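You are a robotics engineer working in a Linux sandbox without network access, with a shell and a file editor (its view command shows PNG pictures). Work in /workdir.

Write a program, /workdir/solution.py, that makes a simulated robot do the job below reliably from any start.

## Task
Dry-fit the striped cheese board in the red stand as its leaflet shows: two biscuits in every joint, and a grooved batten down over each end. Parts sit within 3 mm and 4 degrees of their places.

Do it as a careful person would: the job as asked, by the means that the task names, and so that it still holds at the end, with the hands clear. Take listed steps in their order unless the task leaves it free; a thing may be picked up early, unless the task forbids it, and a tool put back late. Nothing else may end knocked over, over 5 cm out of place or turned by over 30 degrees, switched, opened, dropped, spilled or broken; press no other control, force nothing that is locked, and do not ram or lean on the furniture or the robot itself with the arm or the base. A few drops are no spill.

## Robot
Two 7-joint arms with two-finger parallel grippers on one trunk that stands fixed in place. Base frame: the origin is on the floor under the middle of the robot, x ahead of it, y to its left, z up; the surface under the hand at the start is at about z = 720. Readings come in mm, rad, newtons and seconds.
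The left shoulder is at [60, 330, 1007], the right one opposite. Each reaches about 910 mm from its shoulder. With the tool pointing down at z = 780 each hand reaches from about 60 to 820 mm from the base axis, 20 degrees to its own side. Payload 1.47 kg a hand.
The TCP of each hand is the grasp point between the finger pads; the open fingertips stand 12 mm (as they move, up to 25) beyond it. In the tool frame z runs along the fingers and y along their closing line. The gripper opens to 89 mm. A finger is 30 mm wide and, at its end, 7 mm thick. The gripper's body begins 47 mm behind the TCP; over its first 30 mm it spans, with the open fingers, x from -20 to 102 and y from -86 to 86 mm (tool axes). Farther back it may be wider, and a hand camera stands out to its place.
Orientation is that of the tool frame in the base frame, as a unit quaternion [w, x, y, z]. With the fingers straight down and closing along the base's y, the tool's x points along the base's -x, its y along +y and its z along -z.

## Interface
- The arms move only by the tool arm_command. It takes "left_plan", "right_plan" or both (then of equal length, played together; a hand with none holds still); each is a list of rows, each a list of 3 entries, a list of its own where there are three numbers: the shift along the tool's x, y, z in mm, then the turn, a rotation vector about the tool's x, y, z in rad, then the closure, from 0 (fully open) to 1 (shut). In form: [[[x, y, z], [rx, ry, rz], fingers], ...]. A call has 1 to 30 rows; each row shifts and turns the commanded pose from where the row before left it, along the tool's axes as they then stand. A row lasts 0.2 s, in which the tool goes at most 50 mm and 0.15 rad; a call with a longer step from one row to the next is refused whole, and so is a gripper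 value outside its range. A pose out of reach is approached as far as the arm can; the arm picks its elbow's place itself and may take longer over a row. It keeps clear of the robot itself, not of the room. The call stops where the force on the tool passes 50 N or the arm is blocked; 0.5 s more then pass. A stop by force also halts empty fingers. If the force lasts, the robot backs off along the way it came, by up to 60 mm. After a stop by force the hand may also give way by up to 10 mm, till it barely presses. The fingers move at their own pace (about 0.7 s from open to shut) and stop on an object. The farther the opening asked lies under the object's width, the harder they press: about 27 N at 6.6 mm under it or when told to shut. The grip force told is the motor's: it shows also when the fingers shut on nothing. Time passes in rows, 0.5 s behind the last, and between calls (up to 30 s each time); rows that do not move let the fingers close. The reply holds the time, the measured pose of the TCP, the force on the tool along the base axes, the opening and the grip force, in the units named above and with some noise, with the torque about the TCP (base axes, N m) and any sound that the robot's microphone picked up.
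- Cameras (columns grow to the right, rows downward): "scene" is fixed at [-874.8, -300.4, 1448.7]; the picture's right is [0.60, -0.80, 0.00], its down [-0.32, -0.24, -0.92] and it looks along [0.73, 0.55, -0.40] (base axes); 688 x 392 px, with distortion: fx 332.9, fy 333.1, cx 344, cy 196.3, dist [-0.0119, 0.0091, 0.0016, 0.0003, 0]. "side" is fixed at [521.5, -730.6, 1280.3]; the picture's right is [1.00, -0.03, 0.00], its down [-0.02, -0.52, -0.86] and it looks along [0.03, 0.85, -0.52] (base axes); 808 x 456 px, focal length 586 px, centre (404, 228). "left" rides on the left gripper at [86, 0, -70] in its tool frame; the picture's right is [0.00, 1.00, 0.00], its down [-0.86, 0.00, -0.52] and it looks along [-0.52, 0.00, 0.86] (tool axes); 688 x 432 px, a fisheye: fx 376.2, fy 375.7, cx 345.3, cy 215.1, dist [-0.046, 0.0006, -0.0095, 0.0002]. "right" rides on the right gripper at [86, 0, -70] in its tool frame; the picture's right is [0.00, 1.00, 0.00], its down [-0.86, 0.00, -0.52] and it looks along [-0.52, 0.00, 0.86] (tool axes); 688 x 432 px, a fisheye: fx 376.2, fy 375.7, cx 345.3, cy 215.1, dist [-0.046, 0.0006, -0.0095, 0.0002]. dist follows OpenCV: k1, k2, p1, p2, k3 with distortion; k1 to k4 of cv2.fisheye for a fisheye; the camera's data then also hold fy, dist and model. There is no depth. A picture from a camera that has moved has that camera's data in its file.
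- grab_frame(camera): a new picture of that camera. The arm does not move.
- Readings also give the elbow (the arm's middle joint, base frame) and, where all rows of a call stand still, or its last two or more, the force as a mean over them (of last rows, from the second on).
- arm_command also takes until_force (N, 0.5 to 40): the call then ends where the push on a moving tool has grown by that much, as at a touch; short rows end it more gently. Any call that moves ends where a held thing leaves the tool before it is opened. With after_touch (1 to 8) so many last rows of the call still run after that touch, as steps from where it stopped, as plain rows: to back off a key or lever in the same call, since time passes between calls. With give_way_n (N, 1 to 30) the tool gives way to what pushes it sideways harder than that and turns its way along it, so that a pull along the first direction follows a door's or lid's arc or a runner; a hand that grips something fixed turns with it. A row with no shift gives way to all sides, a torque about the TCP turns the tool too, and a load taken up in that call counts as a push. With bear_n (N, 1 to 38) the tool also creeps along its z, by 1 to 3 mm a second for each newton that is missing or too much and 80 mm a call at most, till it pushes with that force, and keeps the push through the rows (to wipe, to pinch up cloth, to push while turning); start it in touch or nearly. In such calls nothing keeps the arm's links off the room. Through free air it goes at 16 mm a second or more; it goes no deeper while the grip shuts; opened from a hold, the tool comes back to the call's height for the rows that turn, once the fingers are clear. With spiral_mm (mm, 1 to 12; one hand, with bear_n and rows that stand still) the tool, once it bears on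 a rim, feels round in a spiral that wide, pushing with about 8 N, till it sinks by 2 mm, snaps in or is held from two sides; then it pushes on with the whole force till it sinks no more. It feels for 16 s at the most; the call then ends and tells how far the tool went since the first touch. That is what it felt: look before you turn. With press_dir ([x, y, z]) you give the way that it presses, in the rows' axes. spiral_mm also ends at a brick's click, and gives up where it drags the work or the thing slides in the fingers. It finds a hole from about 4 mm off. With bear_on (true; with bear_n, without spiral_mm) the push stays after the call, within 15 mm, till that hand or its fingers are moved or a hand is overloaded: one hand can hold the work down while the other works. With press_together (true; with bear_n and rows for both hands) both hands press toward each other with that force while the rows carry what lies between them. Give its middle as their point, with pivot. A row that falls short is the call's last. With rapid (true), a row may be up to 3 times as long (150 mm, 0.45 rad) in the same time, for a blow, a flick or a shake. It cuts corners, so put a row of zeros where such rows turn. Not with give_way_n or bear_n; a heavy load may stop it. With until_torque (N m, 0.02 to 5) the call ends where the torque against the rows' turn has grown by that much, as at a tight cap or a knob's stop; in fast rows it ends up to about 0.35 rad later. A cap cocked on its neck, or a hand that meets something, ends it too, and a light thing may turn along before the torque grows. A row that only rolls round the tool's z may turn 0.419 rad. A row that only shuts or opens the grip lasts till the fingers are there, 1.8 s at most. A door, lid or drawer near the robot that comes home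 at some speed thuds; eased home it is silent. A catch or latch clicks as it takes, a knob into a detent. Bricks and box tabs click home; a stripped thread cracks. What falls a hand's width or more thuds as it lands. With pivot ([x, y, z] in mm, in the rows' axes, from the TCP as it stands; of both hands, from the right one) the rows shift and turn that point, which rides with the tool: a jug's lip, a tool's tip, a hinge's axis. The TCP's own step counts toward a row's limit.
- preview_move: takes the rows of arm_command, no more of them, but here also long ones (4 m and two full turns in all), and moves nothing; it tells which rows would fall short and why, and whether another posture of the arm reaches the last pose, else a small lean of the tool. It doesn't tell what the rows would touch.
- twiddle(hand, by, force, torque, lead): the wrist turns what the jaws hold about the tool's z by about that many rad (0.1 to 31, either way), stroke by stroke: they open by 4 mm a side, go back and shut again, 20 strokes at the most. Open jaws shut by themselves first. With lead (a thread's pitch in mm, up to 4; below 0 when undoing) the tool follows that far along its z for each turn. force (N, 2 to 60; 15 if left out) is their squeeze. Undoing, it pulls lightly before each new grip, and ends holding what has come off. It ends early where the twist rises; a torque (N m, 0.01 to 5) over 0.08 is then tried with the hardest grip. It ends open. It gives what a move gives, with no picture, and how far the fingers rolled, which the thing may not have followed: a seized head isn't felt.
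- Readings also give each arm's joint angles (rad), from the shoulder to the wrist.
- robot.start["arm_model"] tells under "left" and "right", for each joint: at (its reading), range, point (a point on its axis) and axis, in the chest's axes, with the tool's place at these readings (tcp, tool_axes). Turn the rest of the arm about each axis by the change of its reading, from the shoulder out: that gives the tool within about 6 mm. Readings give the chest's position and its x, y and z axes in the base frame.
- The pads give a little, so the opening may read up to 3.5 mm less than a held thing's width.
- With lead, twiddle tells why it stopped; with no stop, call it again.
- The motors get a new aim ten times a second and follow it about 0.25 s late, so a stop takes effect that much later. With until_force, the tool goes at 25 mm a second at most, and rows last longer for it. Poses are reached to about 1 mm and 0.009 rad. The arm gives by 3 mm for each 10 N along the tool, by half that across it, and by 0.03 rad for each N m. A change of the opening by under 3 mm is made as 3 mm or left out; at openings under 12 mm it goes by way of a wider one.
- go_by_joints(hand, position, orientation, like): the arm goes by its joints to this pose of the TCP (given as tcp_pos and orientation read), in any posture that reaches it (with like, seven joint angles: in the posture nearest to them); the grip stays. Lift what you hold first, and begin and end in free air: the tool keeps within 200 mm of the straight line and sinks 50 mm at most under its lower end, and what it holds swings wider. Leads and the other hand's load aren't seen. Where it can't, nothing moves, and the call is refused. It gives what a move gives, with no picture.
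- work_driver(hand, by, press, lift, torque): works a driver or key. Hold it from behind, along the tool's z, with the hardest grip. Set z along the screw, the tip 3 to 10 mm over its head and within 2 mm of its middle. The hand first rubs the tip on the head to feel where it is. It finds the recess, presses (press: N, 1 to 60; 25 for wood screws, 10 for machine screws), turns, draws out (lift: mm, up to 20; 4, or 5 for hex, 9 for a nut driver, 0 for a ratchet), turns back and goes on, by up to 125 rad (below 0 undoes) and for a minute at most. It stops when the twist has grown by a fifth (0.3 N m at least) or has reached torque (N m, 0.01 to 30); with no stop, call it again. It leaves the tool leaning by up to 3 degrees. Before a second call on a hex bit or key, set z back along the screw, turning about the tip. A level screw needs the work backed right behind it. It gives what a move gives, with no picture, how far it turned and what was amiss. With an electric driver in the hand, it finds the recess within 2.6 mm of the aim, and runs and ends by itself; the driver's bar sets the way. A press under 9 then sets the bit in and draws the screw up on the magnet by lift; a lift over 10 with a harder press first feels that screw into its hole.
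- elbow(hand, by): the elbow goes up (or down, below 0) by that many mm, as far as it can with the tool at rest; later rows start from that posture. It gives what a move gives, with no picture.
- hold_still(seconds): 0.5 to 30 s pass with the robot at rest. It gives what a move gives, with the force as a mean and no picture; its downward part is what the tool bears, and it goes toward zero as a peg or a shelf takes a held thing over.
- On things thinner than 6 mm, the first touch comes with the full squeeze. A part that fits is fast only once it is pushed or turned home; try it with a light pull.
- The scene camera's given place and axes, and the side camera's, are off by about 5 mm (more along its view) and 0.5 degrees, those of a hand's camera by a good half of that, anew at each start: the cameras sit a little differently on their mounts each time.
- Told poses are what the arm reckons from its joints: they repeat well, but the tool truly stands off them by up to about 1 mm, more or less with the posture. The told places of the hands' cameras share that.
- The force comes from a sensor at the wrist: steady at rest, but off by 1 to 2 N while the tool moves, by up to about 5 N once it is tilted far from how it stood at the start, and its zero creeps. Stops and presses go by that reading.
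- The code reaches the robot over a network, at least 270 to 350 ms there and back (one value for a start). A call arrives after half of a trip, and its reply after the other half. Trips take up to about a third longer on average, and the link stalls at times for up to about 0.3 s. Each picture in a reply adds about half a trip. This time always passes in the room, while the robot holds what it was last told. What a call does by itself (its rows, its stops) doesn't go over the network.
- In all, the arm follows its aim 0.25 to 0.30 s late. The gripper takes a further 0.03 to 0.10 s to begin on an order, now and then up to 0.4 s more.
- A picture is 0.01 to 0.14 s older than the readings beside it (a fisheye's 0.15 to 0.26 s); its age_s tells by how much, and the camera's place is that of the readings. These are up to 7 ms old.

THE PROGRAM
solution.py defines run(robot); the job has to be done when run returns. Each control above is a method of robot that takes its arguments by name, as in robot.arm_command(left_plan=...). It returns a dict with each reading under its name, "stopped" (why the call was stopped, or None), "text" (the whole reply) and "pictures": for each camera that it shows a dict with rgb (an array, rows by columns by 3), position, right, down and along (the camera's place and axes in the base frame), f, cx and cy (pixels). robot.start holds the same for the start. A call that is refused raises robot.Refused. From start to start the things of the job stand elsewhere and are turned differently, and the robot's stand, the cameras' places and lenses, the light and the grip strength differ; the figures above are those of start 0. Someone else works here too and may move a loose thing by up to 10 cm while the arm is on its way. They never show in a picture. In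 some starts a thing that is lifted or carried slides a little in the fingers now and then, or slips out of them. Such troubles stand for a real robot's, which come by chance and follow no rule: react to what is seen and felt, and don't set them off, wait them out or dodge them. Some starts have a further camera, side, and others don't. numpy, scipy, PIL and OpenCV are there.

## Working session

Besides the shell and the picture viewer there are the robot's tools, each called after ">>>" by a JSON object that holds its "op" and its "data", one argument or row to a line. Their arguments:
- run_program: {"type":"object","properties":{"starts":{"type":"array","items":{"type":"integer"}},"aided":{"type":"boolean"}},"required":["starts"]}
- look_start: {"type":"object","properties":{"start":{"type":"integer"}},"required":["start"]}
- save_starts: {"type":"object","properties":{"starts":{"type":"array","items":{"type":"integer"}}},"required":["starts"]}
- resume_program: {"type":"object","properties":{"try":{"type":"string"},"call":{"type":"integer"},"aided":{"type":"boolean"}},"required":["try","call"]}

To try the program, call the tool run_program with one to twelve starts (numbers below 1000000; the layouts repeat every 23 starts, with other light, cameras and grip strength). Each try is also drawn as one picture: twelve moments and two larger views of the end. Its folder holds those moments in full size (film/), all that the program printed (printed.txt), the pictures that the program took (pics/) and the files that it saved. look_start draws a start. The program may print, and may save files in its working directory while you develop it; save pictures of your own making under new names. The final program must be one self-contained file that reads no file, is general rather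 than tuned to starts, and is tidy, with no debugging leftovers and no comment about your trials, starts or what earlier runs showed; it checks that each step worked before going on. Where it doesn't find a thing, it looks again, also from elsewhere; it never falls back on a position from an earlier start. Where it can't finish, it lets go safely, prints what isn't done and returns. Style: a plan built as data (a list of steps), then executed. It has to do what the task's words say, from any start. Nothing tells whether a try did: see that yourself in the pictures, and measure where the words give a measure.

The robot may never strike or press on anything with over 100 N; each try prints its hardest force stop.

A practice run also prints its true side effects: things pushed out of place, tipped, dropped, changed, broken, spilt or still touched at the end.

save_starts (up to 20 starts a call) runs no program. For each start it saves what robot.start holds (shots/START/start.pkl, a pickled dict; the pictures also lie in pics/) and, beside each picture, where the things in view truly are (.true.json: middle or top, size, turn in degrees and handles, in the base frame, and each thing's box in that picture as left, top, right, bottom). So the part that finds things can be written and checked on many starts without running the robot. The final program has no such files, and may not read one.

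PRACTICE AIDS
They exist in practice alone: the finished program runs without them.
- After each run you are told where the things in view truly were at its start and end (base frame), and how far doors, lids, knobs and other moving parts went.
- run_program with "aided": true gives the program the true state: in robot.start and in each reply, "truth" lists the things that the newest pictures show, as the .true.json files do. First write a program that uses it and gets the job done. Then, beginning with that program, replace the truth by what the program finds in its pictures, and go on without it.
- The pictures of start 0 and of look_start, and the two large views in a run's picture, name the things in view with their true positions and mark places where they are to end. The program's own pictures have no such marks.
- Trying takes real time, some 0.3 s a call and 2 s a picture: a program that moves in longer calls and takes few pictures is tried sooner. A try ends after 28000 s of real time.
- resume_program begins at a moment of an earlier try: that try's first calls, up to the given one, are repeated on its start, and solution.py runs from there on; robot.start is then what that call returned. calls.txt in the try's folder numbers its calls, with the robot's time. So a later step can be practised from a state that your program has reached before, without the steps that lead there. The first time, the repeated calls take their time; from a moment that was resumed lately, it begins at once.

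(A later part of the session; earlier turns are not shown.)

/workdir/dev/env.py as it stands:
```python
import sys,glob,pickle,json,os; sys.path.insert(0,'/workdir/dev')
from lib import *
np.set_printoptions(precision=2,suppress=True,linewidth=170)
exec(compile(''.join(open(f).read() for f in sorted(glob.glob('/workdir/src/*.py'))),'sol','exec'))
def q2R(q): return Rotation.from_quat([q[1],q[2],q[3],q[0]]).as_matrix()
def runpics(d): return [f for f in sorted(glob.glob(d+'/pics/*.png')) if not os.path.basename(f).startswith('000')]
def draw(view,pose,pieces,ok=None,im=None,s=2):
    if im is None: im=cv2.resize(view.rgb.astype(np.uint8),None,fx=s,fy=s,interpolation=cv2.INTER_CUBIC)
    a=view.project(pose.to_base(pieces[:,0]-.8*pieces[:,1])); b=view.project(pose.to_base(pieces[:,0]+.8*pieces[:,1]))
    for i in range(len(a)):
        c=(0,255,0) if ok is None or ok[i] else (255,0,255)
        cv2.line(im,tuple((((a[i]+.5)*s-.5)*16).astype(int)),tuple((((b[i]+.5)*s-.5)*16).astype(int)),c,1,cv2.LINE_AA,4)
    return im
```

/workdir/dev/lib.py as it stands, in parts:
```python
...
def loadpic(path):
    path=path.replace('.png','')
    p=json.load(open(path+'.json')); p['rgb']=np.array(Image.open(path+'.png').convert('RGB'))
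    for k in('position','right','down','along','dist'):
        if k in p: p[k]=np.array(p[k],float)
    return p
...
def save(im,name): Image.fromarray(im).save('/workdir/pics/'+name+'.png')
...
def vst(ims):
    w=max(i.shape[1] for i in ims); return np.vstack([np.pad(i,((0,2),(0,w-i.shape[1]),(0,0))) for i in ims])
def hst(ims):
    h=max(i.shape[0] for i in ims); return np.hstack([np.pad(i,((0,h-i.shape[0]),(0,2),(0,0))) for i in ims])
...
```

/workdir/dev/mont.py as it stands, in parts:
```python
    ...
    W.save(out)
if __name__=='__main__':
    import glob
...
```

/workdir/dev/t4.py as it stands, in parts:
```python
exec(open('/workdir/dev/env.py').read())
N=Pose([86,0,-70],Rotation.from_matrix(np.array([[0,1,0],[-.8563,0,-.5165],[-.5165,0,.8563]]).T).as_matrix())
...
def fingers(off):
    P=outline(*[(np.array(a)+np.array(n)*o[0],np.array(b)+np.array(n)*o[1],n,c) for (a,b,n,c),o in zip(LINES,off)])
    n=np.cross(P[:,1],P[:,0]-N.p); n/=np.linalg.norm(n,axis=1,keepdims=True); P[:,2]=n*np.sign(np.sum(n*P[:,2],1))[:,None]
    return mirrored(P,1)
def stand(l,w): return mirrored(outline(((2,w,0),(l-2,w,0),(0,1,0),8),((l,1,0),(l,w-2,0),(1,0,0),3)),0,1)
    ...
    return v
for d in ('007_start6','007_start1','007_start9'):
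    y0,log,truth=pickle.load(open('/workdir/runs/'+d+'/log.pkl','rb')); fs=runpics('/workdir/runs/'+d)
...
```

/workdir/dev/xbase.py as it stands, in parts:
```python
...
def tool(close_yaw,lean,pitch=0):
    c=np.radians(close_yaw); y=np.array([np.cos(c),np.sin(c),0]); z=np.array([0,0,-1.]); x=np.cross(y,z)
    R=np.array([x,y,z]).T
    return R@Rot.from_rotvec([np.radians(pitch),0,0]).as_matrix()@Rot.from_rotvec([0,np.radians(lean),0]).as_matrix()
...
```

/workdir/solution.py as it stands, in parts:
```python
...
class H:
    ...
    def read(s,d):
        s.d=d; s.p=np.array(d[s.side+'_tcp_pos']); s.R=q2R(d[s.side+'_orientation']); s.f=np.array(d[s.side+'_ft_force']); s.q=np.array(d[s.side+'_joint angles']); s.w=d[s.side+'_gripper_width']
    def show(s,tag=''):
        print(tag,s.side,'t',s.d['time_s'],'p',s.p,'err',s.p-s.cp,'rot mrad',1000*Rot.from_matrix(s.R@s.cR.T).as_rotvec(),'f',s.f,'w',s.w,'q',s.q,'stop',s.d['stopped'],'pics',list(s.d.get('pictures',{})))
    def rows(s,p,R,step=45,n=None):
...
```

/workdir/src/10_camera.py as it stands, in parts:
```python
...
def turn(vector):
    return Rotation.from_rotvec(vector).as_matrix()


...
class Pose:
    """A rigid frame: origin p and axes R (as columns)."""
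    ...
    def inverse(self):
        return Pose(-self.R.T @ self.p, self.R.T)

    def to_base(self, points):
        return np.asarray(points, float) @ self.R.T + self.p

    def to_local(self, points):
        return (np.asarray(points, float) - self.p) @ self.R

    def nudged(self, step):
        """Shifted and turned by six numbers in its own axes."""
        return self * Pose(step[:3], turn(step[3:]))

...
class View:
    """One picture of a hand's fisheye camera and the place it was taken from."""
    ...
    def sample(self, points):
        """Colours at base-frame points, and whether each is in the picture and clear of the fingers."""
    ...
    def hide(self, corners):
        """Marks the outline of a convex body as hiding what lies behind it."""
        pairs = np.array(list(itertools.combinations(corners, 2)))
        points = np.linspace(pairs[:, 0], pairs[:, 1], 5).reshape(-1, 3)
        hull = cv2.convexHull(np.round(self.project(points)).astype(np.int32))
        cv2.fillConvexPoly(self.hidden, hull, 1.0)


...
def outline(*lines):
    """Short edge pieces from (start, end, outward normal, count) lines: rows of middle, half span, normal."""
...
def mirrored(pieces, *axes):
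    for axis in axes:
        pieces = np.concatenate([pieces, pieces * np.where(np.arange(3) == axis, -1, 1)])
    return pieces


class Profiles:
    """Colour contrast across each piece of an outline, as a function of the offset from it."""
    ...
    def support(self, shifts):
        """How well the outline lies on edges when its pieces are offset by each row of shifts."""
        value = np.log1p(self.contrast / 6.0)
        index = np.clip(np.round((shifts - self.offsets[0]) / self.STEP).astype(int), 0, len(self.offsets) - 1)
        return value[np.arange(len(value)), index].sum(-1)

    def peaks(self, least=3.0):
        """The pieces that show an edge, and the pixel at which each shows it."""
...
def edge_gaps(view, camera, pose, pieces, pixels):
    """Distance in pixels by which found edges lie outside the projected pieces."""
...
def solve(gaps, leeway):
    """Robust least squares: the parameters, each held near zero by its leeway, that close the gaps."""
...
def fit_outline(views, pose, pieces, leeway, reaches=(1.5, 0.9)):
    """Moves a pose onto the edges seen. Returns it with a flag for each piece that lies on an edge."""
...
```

View /workdir/pics/a.png

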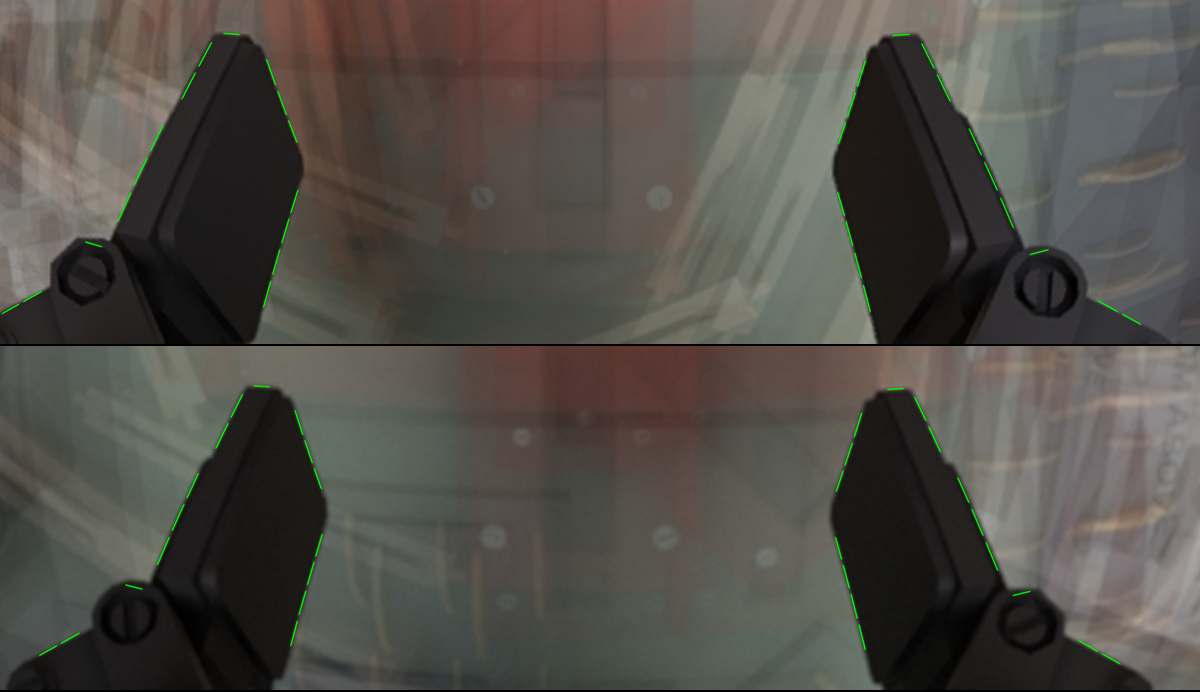

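```bash
cd /workdir
cat > src/00_head.py <<'E'
"""Dry-fits the striped cheese board in the red stand. Lengths are in mm, angles in rad unless named in degrees."""

import copy
import itertools
import math
from dataclasses import dataclass

import cv2
import numpy as np
from scipy.ndimage import gaussian_filter1d, minimum_filter1d
from scipy.optimize import least_squares
from scipy.spatial.transform import Rotation

UP = np.array([0.0, 0.0, 1.0])
EDGE_NOISE = 0.25  # pixels

# The kit. A part's own axes run along its length, across its thickness and up.
TABLE_Z = 720.0
STAND = np.array([260.0, 70.0, 20.0])
POCKET_DEPTH = 12.0
STAVE = np.array([180.0, 18.0, 34.0])
TONGUE = np.array([8.0, 5.0])
SLOT = np.array([64.0, 5.0])
SLOT_OFFSET = 48.0
BISCUIT = np.array([56.0, 4.0, 23.0])
BISCUIT_RACKED_Z = TABLE_Z + 17.3
RACK_Z = TABLE_Z + 12.0
BATTEN = np.array([26.0, 18.0, 170.0])  # the groove faces along its own x
BATTEN_RACKED_TOP = TABLE_Z + 176.0
HOLDER_Z = TABLE_Z + 26.0

E
cat > src/20_find.py <<'E'
# ---------------------------------------------------------------- finding things

CAMERA_TILT = math.radians(31.1)
NOMINAL_MOUNT = Pose([86, 0, -70], turn([0, -CAMERA_TILT, 0]) @ turn([0, 0, math.pi / 2]))


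def facing(pieces, eye):
    """The same pieces, searched square to the line of sight."""
    normal = np.cross(pieces[:, 1], pieces[:, 0] - eye)
    normal /= np.linalg.norm(normal, axis=1, keepdims=True)
    normal *= np.sign(np.sum(normal * pieces[:, 2], axis=1))[:, None]
    return np.stack([pieces[:, 0], pieces[:, 1], normal], axis=1)


# Outlines, in each thing's own axes with the origin in the middle of its top face (fingers: tool axes, fully open).
FINGER_OUTLINE = mirrored(facing(outline(
    ((15, 47.3, 10.2), (15, 50.8, 10.2), (0, 0, 1), 1),
    ((11, 44.4, 10.2), (-9, 44.4, 10.1), (0, 0, 1), 3),
    ((-14.25, 44.4, 5), (-14.25, 44.4, -20), (-1, 0, 0), 4),
    ((15, 52.1, 8.5), (15, 52.1, -5), (0, 1, 0), 2),
    ((15, 53.1, -9), (15, 53.15, -27), (0, 1, 0), 3),
    ((15, 53, -29.7), (15, 56.5, -29.7), (0, 0, 1), 1),
    ((9, 65.2, -36.8), (9, 71.5, -43.1), (0, 0.74, 0.67), 2)), NOMINAL_MOUNT.p), 1)
STAND_OUTLINE = mirrored(outline(((2, 35, 0), (128, 35, 0), (0, 1, 0), 7),
                                 ((130, 1, 0), (130, 33, 0), (1, 0, 0), 4)), 0, 1)
STAVE_OUTLINE = mirrored(outline(((0, 9, 0), (88, 9, 0), (0, 1, 0), 8),
                                 ((90, 3.8, 0), (90, 8, 0), (1, 0, 0), 2),
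                                 ((91.5, 2.5, 0), (97, 2.5, 0), (0, 1, 0), 1),
                                 ((98, 0, 0), (98, 1.7, 0), (1, 0, 0), 1)), 0, 1)


def calibrate_mount(views):
    """Where the camera truly sits on the hand, from the outline of the open fingers."""
    view = copy.copy(views[0])
    view.rgb = np.mean([v.rgb for v in views], axis=0)
    view.hidden = np.zeros_like(view.hidden)
    view.camera = NOMINAL_MOUNT
    across = np.arange(-7, 7.1, 0.4)
    grid = np.stack(np.meshgrid(across, across, np.arange(-8, 8.1, 1.0)), -1).reshape(-1, 3)
    profiles = Profiles(view, Pose(), FINGER_OUTLINE, 10.0, brighter_outside=True)
    score = profiles.support(-grid @ NOMINAL_MOUNT.R.T @ FINGER_OUTLINE[:, 2].T)
    view.camera = NOMINAL_MOUNT.nudged([*grid[score.argmax()], 0, 0, 0])
    for reach in (1.5, 0.9):
        rows, pixels = Profiles(view, Pose(), FINGER_OUTLINE, reach, brighter_outside=True).peaks(2.0)

        def gaps(x):
            return edge_gaps(view, NOMINAL_MOUNT.nudged(x[:6]), Pose(), FINGER_OUTLINE[rows], pixels) - x[6]

        step = solve(gaps, [3, 3, 4, 0.005, 0.005, 0.005, 0.2])
        view.camera = NOMINAL_MOUNT.nudged(step[:6])
    return view.camera, np.sum(np.abs(gaps(step)) < 0.8) / len(FINGER_OUTLINE)

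E
cat > dev/t5.py <<'E'
exec(open('/workdir/dev/env.py').read())
M=[];G=[]
for s in range(23):
    st=pickle.load(open(f'/workdir/shots/{s}/start.pkl','rb'))
    for h in('left','right'):
        v=View(st['pictures'][h]); m,q=calibrate_mount([v]); D=NOMINAL_MOUNT.inverse()*m
        x=np.r_[D.p,1000*Rotation.from_matrix(D.R).as_rotvec()]
        if q<0.85: print(s,h,x,q)
        else:
            M.append(x); v.camera=m; rows,px=Profiles(v,Pose(),FINGER_OUTLINE,.9,True).peaks(2)
            g=np.full(32,np.nan); g[rows]=edge_gaps(v,m,Pose(),FINGER_OUTLINE[rows],px); G.append(g)
M=np.array(M); print(len(M),M.mean(0),M.std(0)); G=np.array(G); print(np.nanmedian(G,0).reshape(2,16)); print(np.nanmedian(np.abs(G-np.nanmedian(G,0)),0).reshape(2,16))
E
time python3 dev/t5.py
```

```text
4 left [ 1.39 -2.69 -3.85  3.21  1.96  1.74] 0.78125
6 left [ 3.44  0.94  5.01 -2.64  7.8   2.  ] 0.8125
44 [-0.28 -0.03 -0.62 -2.28  1.48 -0.34] [1.16 1.43 2.67 2.67 3.86 3.75]
[[ 0.06 -0.13 -0.06 -0.1   0.04  0.05  0.04  0.02  0.03  0.09  0.    0.03  0.1   0.7  -0.17 -0.16]
 [-0.02 -0.1  -0.11 -0.09 -0.04 -0.01 -0.03 -0.06 -0.08 -0.07 -0.06 -0.03 -0.01  0.91 -0.11 -0.14]]
[[0.11 0.13 0.13 0.12 0.12 0.1  0.11 0.11 0.16 0.16 0.24 0.26 0.24 0.43 0.1  0.1 ]
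 [0.11 0.09 0.12 0.12 0.09 0.07 0.13 0.13 0.13 0.14 0.22 0.23 0.24 0.3  0.11 0.13]]
real	0m3.153s
user	0m5.774s
sys	0m0.242s
```

```bash
cd /workdir && sed -i '/(15, 53, -29.7)/d' src/20_find.py && cat >> src/20_find.py <<'E'

def chroma(colours):
    """Redness and blueness, free of brightness."""
    logs = np.log(np.asarray(colours) + 6.0)
    return np.stack([logs[..., 0] - logs[..., 1], logs[..., 2] - logs[..., 1]], -1)


class PlanView:
    """The bench as seen from straight above, resampled from one picture at chosen heights."""

    PITCH = 2.0
    X = np.arange(440.0, 960.0, PITCH)
    Y = np.arange(-620.0, 660.0, PITCH)

    def __init__(self, view):
        self.view = view
        colours, seen = self.at(TABLE_Z)
        tints = chroma(colours)
        near = seen & ((self.X > 500) & (self.X < 840))[:, None] & (np.abs(self.Y) < 400)
        green = near & (tints.sum(-1) < np.percentile(tints.sum(-1)[near], 60)) & (tints[..., 0] < 0.05)
        green &= np.linalg.norm(tints - np.median(tints[green], axis=0), axis=-1) < 0.1
        self.bench = np.median(colours[green], axis=0)

    def at(self, z):
        x, y = np.meshgrid(self.X, self.Y, indexing="ij")
        colours, seen = self.view.sample(np.stack([x, y, np.full_like(x, z)], -1))
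        return cv2.GaussianBlur(colours, (0, 0), 0.6), seen

    def tints(self, z):
        """Redness, blueness and brightness against the bench, and where they are seen."""
        colours, seen = self.at(z)
        shift = chroma(colours) - chroma(self.bench)
        return shift[..., 0], shift[..., 1], colours.sum(-1) / self.bench.sum(), seen

    @classmethod
    def place(cls, row, column):
        return np.array([cls.X[0] + row * cls.PITCH, cls.Y[0] + column * cls.PITCH])

E
cat >> dev/env.py <<'E'
def truth(s):
    seen={}
    for f in glob.glob(f'/workdir/shots/{s}/pics/*.true.json'):
        for t in json.load(open(f))['things']: seen[(t['name'],tuple(t['centre']))]=t
    return list(seen.values())
def hide_fingers(v,w=88.8):
    for sg in(1,-1):
        dz=0
        v.hide(v.tool.to_base([[x,sg*(w/2+y),z] for x in(-16,16) for y in(-1,9) for z in(-30,12)]))
        v.hide(v.tool.to_base([[x,sg*(w/2+y),z] for x in(-12,16) for y,z in((0,-28),(14,-28),(40,-55),(0,-55))]))
def startviews(s):
    st=pickle.load(open(f'/workdir/shots/{s}/start.pkl','rb')); V=[]
    for h in('left','right'):
        v=View(st['pictures'][h]); m,q=calibrate_mount([v]); v.tool=Pose(st[h+'_tcp_pos'],q2R(st[h+'_orientation'])); v.camera=v.tool*m; hide_fingers(v); V.append(v)
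    return V
def logviews(d,n=None):
    y0,log,tr=pickle.load(open('/workdir/runs/'+d+'/log.pkl','rb')); fs=runpics('/workdir/runs/'+d); V=[]
    for f,(s,rd,_) in list(zip(fs,log))[:n]:
        v=View(loadpic(f)); v.tool=Pose(rd[s+'_tcp_pos'],q2R(rd[s+'_orientation'])); v.side=s; V.append(v)
    for s in('left','right'):
        W=[v for v in V if v.side==s]; m,q=calibrate_mount(W[:2])
        for v in W: v.camera=v.tool*m; hide_fingers(v)
    return V
E
cat > dev/t6.py <<'E'
exec(open('/workdir/dev/env.py').read())
rows=[]
for V in (logviews('007_start1',4),logviews('007_start9',4),startviews(4)):
    v=V[0] if len(V)==2 else V[2]
    P=PlanView(v); c,seen=P.at(754); r,b,l,seen=P.tints(754)
    g=lambda a:np.repeat(np.clip(a*seen,0,255)[...,None],3,2).astype(np.uint8)
    rows.append(hst([(c*seen[...,None]).astype(np.uint8)[:,150:600],g(60+r*500)[:,150:600],g(l*120)[:,150:600]]))
save(vst(rows),'a')
for s in range(23):
    T=[t for t in truth(s) if 'stave' in t['name']]
    if not T: continue
    v=startviews(s)[0]; P=PlanView(v); r,b,l,seen=P.tints(754); o=''
    for t in sorted(T,key=lambda t:t['name']):
        i,j=int((t['centre'][0]-440)/2),int((t['centre'][1]+620)/2)
        if seen[i,j]: o+=' %s %.2f %.2f %.2f'%(t['name'][8],r[i,j],b[i,j],l[i,j])
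    print(s,P.bench.round(),o)
E
time python3 dev/t6.py
```

```text
1 [131. 153. 138.]  c 0.60 -0.28 1.05 m 0.20 -0.08 1.53 m 0.16 -0.02 1.72 w 0.41 -0.07 0.73
2 [131. 141. 113.]  c 0.64 -0.32 0.84 m 0.19 -0.07 1.46 m 0.14 -0.04 1.66 w 0.38 -0.04 0.73 w 0.44 -0.11 0.54
4 [146. 163. 140.]  c 0.61 -0.36 0.87 m 0.09 0.11 1.46 w 0.42 -0.09 0.61
6 [126. 138. 125.]  c 0.62 -0.30 1.04 m 0.21 -0.07 1.48 m 0.20 -0.07 1.67 w 0.43 -0.09 0.58
7 [190. 195. 157.]  c 0.49 -0.27 0.94 m 0.03 -0.00 1.32 m 0.02 -0.04 1.30 w 0.41 -0.09 0.61
8 [201. 206. 161.]  c 0.36 -0.22 0.95 m 0.02 0.24 1.34 m 0.03 0.19 1.32 w 0.41 -0.12 0.64 w 0.43 -0.13 0.61
9 [131. 137. 115.]  c 0.64 -0.28 0.74 m 0.10 -0.02 1.81 w 0.43 -0.11 0.52 w 0.44 -0.09 0.58
11 [128. 143. 123.]  c 0.63 -0.29 1.03 m 0.22 -0.08 1.32 m 0.20 -0.08 1.57 w 0.37 -0.03 0.79 w 0.45 -0.12 0.54
12 [167. 176. 147.]  c 0.60 -0.35 0.89 m 0.10 -0.03 1.41 w 0.39 -0.09 0.70
14 [107. 117.  95.]  c 0.66 -0.32 0.91 m 0.21 -0.07 1.56 w 0.40 -0.03 0.67
16 [153. 159. 127.]  c 0.64 -0.32 0.85 m 0.13 -0.04 1.49 w 0.43 -0.11 0.53
21 [136. 147. 123.]  m 0.21 -0.09 1.25 m 0.12 -0.04 1.71 w 0.37 -0.03 0.55 w 0.44 -0.09 0.36
22 [143. 153. 127.]  m 0.14 -0.03 1.51 w 0.41 -0.09 0.62 w 0.42 -0.12 0.57
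real	0m3.505s
user	0m5.730s
sys	0m0.240s
```

View /workdir/pics/a.png

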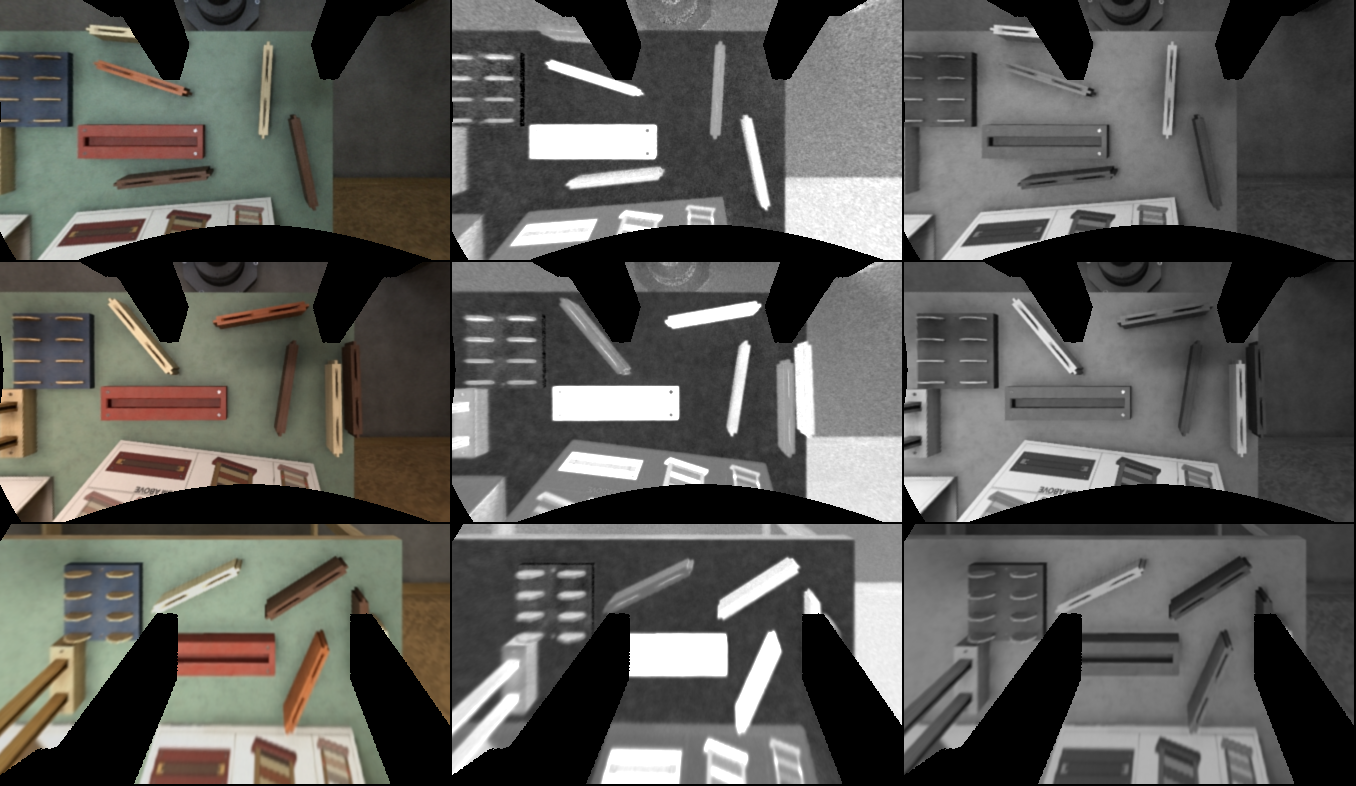

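```bash
cd /workdir && cat >> src/20_find.py <<'E'

def ramp(value, low, high):
    return np.clip((value - low) / (high - low), 0.0, 1.0)


# How much a colour, given as redness, blueness and brightness against the bench, looks like each material.
MATERIALS = {
    "maple": lambda r, b, v: ramp(v, 1.04, 1.2) * ramp(r, 0.38, 0.3),
    "cherry": lambda r, b, v: ramp(r, 0.25, 0.33) * ramp(b, -0.14, -0.21) * ramp(v, 0.4, 0.55),
    "walnut": lambda r, b, v: ramp(r, 0.22, 0.3) * ramp(r, 0.72, 0.6) * ramp(b, -0.26, -0.18) * ramp(v, 1.1, 0.95),
    "red": lambda r, b, v: ramp(r, 0.5, 0.65) * ramp(b, -0.2, -0.1),
    "blue": lambda r, b, v: ramp(b, 0.15, 0.28) * ramp(v, 1.0, 0.85) * ramp(r, 0.25, 0.15),
    "beech": lambda r, b, v: ramp(r - b, 0.1, 0.35),
    "oak": lambda r, b, v: ramp(r, 0.18, 0.26) * ramp(b, -0.08, -0.16),
    "not bench": lambda r, b, v: np.maximum(ramp(np.hypot(r, b), 0.06, 0.12), ramp(v, 1.15, 1.27)),
}


def material_map(plans, material, z):
    """How far the pictures that see a place at this height agree on the material there."""
    total, count = 0.0, 0.0
    for plan in plans:
        *tints, seen = plan.tints(z)
        total, count = total + MATERIALS[material](*tints) * seen, count + seen
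    return (total / np.maximum(count, 1)).astype(np.float32)


def column_map(plans, material, heights):
    """Where the material may stand through all of these heights: no picture shows anything else there."""
    column, count = 1.0, 0
    for plan, z in itertools.product(plans, heights):
        *tints, seen = plan.tints(z)
        column, count = np.minimum(column, np.where(seen, MATERIALS[material](*tints), 1.0)), count + seen
    return (column * (count >= len(heights))).astype(np.float32)


def find_bars(image, length, width, count, yaws, least=0.3):
    """The best separate places (score, xy, yaw) of a bar of this size in a plan image."""
    flank = 7.0
    half = int((math.hypot(length, width) / 2 + flank) / PlanView.PITCH) + 1
    x, y = np.mgrid[-half:half + 1, -half:half + 1] * PlanView.PITCH
    scores = []
    for yaw in yaws:
        along, across = np.abs(x * math.cos(yaw) + y * math.sin(yaw)), np.abs(y * math.cos(yaw) - x * math.sin(yaw))
        outside = np.maximum(along - length / 2, across - width / 2)
        core, rim = ramp(outside, 0.5, -1.5), ramp(outside, 0.5, 2.5) * (outside < flank)
        kernel = (core / core.sum() - rim / rim.sum()).astype(np.float32)
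        scores.append(cv2.filter2D(image, -1, kernel, borderType=cv2.BORDER_CONSTANT))
    best, which = np.max(scores, axis=0), np.argmax(scores, axis=0)
    x, y = np.meshgrid(PlanView.X, PlanView.Y, indexing="ij")
    bars = []
    while len(bars) < count and best.max() > least:
        cell = np.unravel_index(best.argmax(), best.shape)
        xy, yaw = PlanView.place(*cell), yaws[which[cell]]
        bars.append((float(best[cell]), xy, yaw))
        local = Pose.level([*xy, 0], yaw).to_local(np.stack([x, y, 0 * x], -1))
        best[(np.abs(local[..., 0]) < 0.75 * length + 8) & (np.abs(local[..., 1]) < width + 6)] = 0
    return bars


ALL_YAWS = np.radians(np.arange(0.0, 180.0, 3.0))
LEVEL = [2.0, 2.0, 0.7, 0.004, 0.004, 0.03]  # leeway of a thing that stands level at a known height


def find_stand(plans):
    """The middle of the stand's top, with its x to the robot's left."""
    z = TABLE_Z + STAND[2]
    for _, xy, yaw in find_bars(material_map(plans, "red", z), *STAND[:2], 1, ALL_YAWS, least=0.5):
        pose, on_edge = fit_outline([p.view for p in plans], Pose.level([*xy, z], yaw), STAND_OUTLINE, LEVEL, (4, 2))
        if on_edge.mean() > 0.6:
            return Pose.level(pose.p, pose.yaw)
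    return None


def slot_contrast(view, top):
    """How much darker a stave's top is where its slots would be; None if that isn't in view."""
    along = np.concatenate([np.linspace(-68, -28, 12), np.linspace(28, 68, 12)])
    colours, seen = view.sample(top.to_base([[[x, y, 0] for x in along] for y in (-5.5, -1.2, 0, 1.2, 5.5)]))
    if seen.all(0).sum() < 8:
        return None
    level = colours[:, seen.all(0)].sum(-1).mean(1)
    return 1.0 - level[1:4].min() / level[[0, 4]].mean()


def find_staves(plans, wood, stand):
    """Staves of this wood that stand on edge on the bench, best first, each as the pose of its top."""
    z = TABLE_Z + STAVE[2]
    image = material_map(plans, wood, z) * column_map(plans, "not bench", (TABLE_Z + 2, z - 2))
    views, staves = [p.view for p in plans], []
    for _, xy, yaw in find_bars(image, STAVE[0] + TONGUE[0], STAVE[1], 4, ALL_YAWS):
        top, on_edge = fit_outline(views, Pose.level([*xy, z], yaw), STAVE_OUTLINE, LEVEL, (4, 2))
        top = Pose.level([*top.p[:2], z], top.yaw)
        in_stand = np.all(np.abs(stand.to_local(top.p)[:2]) < STAND[:2] / 2)
        if on_edge.mean() > 0.6 and not in_stand and all(box_gap(stave_box(top), stave_box(s)) > -2 for s in staves):
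            staves.append(top)
    return staves


def find_biscuits(plans):
    """The middles of the biscuits that stand in the blue rack."""
    blue = cv2.morphologyEx((material_map(plans, "blue", RACK_Z) > 0.4).astype(np.uint8), cv2.MORPH_CLOSE,
                            np.ones((11, 11), np.uint8))
    contours, _ = cv2.findContours(cv2.morphologyEx(blue, cv2.MORPH_OPEN, np.ones((25, 25), np.uint8)),
                                   cv2.RETR_EXTERNAL, cv2.CHAIN_APPROX_SIMPLE)
    contours = [c for c in contours if 0.5 < cv2.contourArea(c) * PlanView.PITCH ** 2 / RACK_SIDE ** 2 < 1.5]
    if not contours:
        return []
    rack = np.zeros_like(blue)
    cv2.fillConvexPoly(rack, np.int32(cv2.boxPoints(cv2.minAreaRect(max(contours, key=cv2.contourArea)))), 1)
    image = material_map(plans, "beech", BISCUIT_RACKED_Z + 4) * cv2.dilate(rack, np.ones((5, 5), np.uint8))
    bars = find_bars(image, BISCUIT[0] - 4, BISCUIT[1] + 1, 8, ALL_YAWS, least=0.25)
    yaw = np.angle(sum(score * np.exp(2j * yaw) for score, _, yaw in bars)) / 2
    return [Pose.level([*xy, BISCUIT_RACKED_Z], yaw) for _, xy, _ in bars]


def find_battens(plans, stand):
    """The tops of the battens that stand in their holder; which way each groove faces is left open."""
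    image = column_map(plans, "oak", np.linspace(HOLDER_Z + 20, BATTEN_RACKED_TOP - 3, 5))
    bars = find_bars(image, *BATTEN[:2], 4, ALL_YAWS[::2], least=0.45)
    bars = [bar for bar in bars if 150 < np.linalg.norm(bar[1] - stand.p[:2]) < 450]
    return [Pose.level([*xy, BATTEN_RACKED_TOP], yaw) for _, xy, yaw in bars[:2]]

E
sed -i 's/^RACK_Z = .*/RACK_Z = TABLE_Z + 12.0\nRACK_SIDE = 165.0/' src/00_head.py
cat > src/15_boxes.py <<'E'
# ---------------------------------------------------------------- boxes

@dataclass
class Box:
    pose: Pose
    half: np.ndarray

    @staticmethod
    def under(top, size):
        """The box of this size whose top face has its middle at the pose."""
        return Box(top * Pose([0, 0, -size[2] / 2]), np.array(size, float) / 2)

    @staticmethod
    def between(low, high):
        return Box(Pose(np.add(low, high) / 2), np.abs(np.subtract(high, low)) / 2)

    def distance(self, points):
        """Distance of points from the surface, below zero inside."""
        beyond = np.abs(self.pose.to_local(points)) - self.half
        return np.linalg.norm(np.maximum(beyond, 0), axis=-1) + np.minimum(beyond.max(-1), 0)

    def points(self, spacing):
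        """Points over the surface."""
        axes = [np.linspace(-h, h, int(2 * h / spacing) + 2) for h in self.half]
        grid = np.stack(np.meshgrid(*axes), -1).reshape(-1, 3)
        return self.pose.to_base(grid[np.any(np.abs(grid) > self.half - 1e-6, axis=1)])

    def corners(self):
        return self.points(np.inf)


def box_gap(a, b):
    return min(a.distance([*b.points(6.0), b.pose.p]).min(), b.distance([*a.points(6.0), a.pose.p]).min())


def stave_box(top):
    return Box.under(top, STAVE + [2 * TONGUE[0], 0, 0])

E
cat > dev/t7.py <<'E'
exec(open('/workdir/dev/env.py').read())
import time
def report(V,T,name):
    t=time.time(); plans=[PlanView(v) for v in V]; st=find_stand(plans)
    print('==',name,'stand',None if st is None else (st.p,round(np.degrees(st.yaw),2)))
    if st is None: return
    for w in('walnut','maple','cherry'):
        for s in find_staves(plans,w,st):
            c=[t for t in T if w in t['name']]
            t=min(c,key=lambda t:np.linalg.norm(s.p[:2]-t['centre'][:2])) if c else None
            near=min(V,key=lambda v:np.linalg.norm(v.camera.p-s.p)); sc=slot_contrast(near,s)
            print('   ',w,s.p[:2],*( (s.p[:2]-t['centre'][:2],'%.1f'%((np.degrees(s.yaw)-t['yaw']+90)%180-90),t['tilt']) if t else()),sc and round(sc,2))
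    y0=round(st.p[1]/50)*50
    B=find_biscuits(plans); tb=np.array([[x,y0-y] for x in(549,593,637,681) for y in(196,284)])
    print('    biscuits',len(B),np.array([np.linalg.norm(tb-b.p[:2],axis=1).min() for b in B]),np.degrees(B[0].yaw).round(1) if B else '')
    print('    battens',[(b.p[:2]-[0,y0],round(np.degrees(b.yaw))) for b in find_battens(plans,st)])
if __name__=='__main__':
    for s in(6,1,9,11,7):
        report(logviews('007_start%d'%s,4),truth(s),s)
E
time python3 dev/t7.py
```

```text
== 6 stand (array([724.51,  -0.35, 740.52]), np.float64(89.8))
    walnut [683.83 312.87] [-1.17 -0.13] 0.6 180 -0.01
    walnut [704.91 269.07] [-1.09  0.07] 0.4 0 0.74
    walnut [888.3  -94.41] [ 182.3  -363.41] -90.0 0 None
    walnut [885.11 118.54] [ 179.11 -150.46] 81.3 0 -0.25
    maple [631.35 136.91] [-0.65 -0.09] 0.2 0 0.46
    maple [601.71 356.76] [-1.29 -0.24] 0.4 0 0.72
    cherry [807.    40.52] [ 0.   -0.48] 0.1 0 0.69
    biscuits 8 [1.   1.   2.24 1.   2.24 1.   1.   1.  ] 88.1
    battens [(array([ 798., -310.]), 96), (array([ 728., -310.]), 96)]
== 1 stand (array([725.45, -48.9 , 740.15]), np.float64(90.06))
    walnut [763.65 288.52] [-0.35  0.52] -0.1 180 -0.03
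    walnut [799.04   3.12] [0.04 1.12] 0.3 0 0.73
    walnut [901.42 -98.62] [ 102.42 -100.62] -3.1 0 None
    maple [618.93 210.86] [0.93 0.86] -0.2 0 0.64
    maple [505.   -52.23] [-0.    0.77] 0.1 0 0.7
    cherry [594.64 -40.29] [0.64 0.71] 0.2 0 0.5
    biscuits 8 [2.24 2.24 4.12 2.24 2.24 2.24 2.24 2.24] 90.0
    battens [(array([ 730., -308.]), 102), (array([870., 402.]), 90)]
== 9 stand (array([723.96,  -0.75, 739.51]), np.float64(89.96))
    walnut [694.91 393.64] [-0.09  0.64] 0.3 0 0.75
    walnut [692.38 254.46] [-0.62 -0.54] 0.3 180 -0.0
    walnut [843.36 -25.34] [ 150.36 -280.34] -87.5 180 -0.11
    maple [587.78 -39.44] [-0.22 -0.44] -0.4 0 0.48
    maple [732.92 354.76] [-0.08 -0.24] 0.2 0 0.74
    maple [831.87  19.37] [243.87  58.37] 41.5 0 0.32
    cherry [541.38 201.09] [-0.62 -0.91] -0.1 0 0.87
    biscuits 8 [1. 1. 1. 1. 1. 1. 1. 1.] 89.6
    battens [(array([ 800., -312.]), 96), (array([ 728., -310.]), 96)]
== 11 stand (array([ 724.42, -100.26,  740.05]), np.float64(89.71))
    walnut [686.29 234.3 ] [-0.71 -0.7 ] 0.5 180 -0.01
    walnut [539.28 -73.32] [-0.72 -0.32] -0.1 0 0.76
    walnut [ 916.39 -142.95] [376.39 -69.95] -4.9 0 None
    maple [710.58 130.07] [-0.42  0.07] 0.3 0 0.69
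    maple [542.37 173.41] [-0.63 -0.59] 0.1 0 0.69
    cherry [642.27 -72.16] [0.27 0.84] 0.2 0 0.48
    biscuits 8 [2.24 2.24 2.24 2.24 1.   2.24 2.24 2.24] 89.2
    battens [(array([ 728., -310.]), 102), (array([ 818., -334.]), 126)]
== 7 stand (array([723.59, 100.24, 741.12]), np.float64(90.15))
    walnut [722.89 445.4 ] [-1.11 -0.6 ] -0.5 180 -0.01
    walnut [819.75 215.08] [-2.25  0.08] 0.1 0 0.73
    walnut [898.34  28.52] [  76.34 -186.48] -0.7 0 None
    maple [609.56 363.03] [-1.44  0.03] -0.5 0 0.61
    maple [643.71 290.21] [-1.29 -0.79] -0.3 0 0.65
    cherry [581.78  73.79] [-1.22 -0.21] 0.7 0 0.58
    biscuits 8 [2.24 2.24 2.24 2.24 2.24 2.24 2.24 2.24] 89.2
    battens [(array([ 798., -308.]), 114), (array([ 730., -310.]), 102)]
real	0m34.983s
user	0m34.111s
sys	0m2.114s
```

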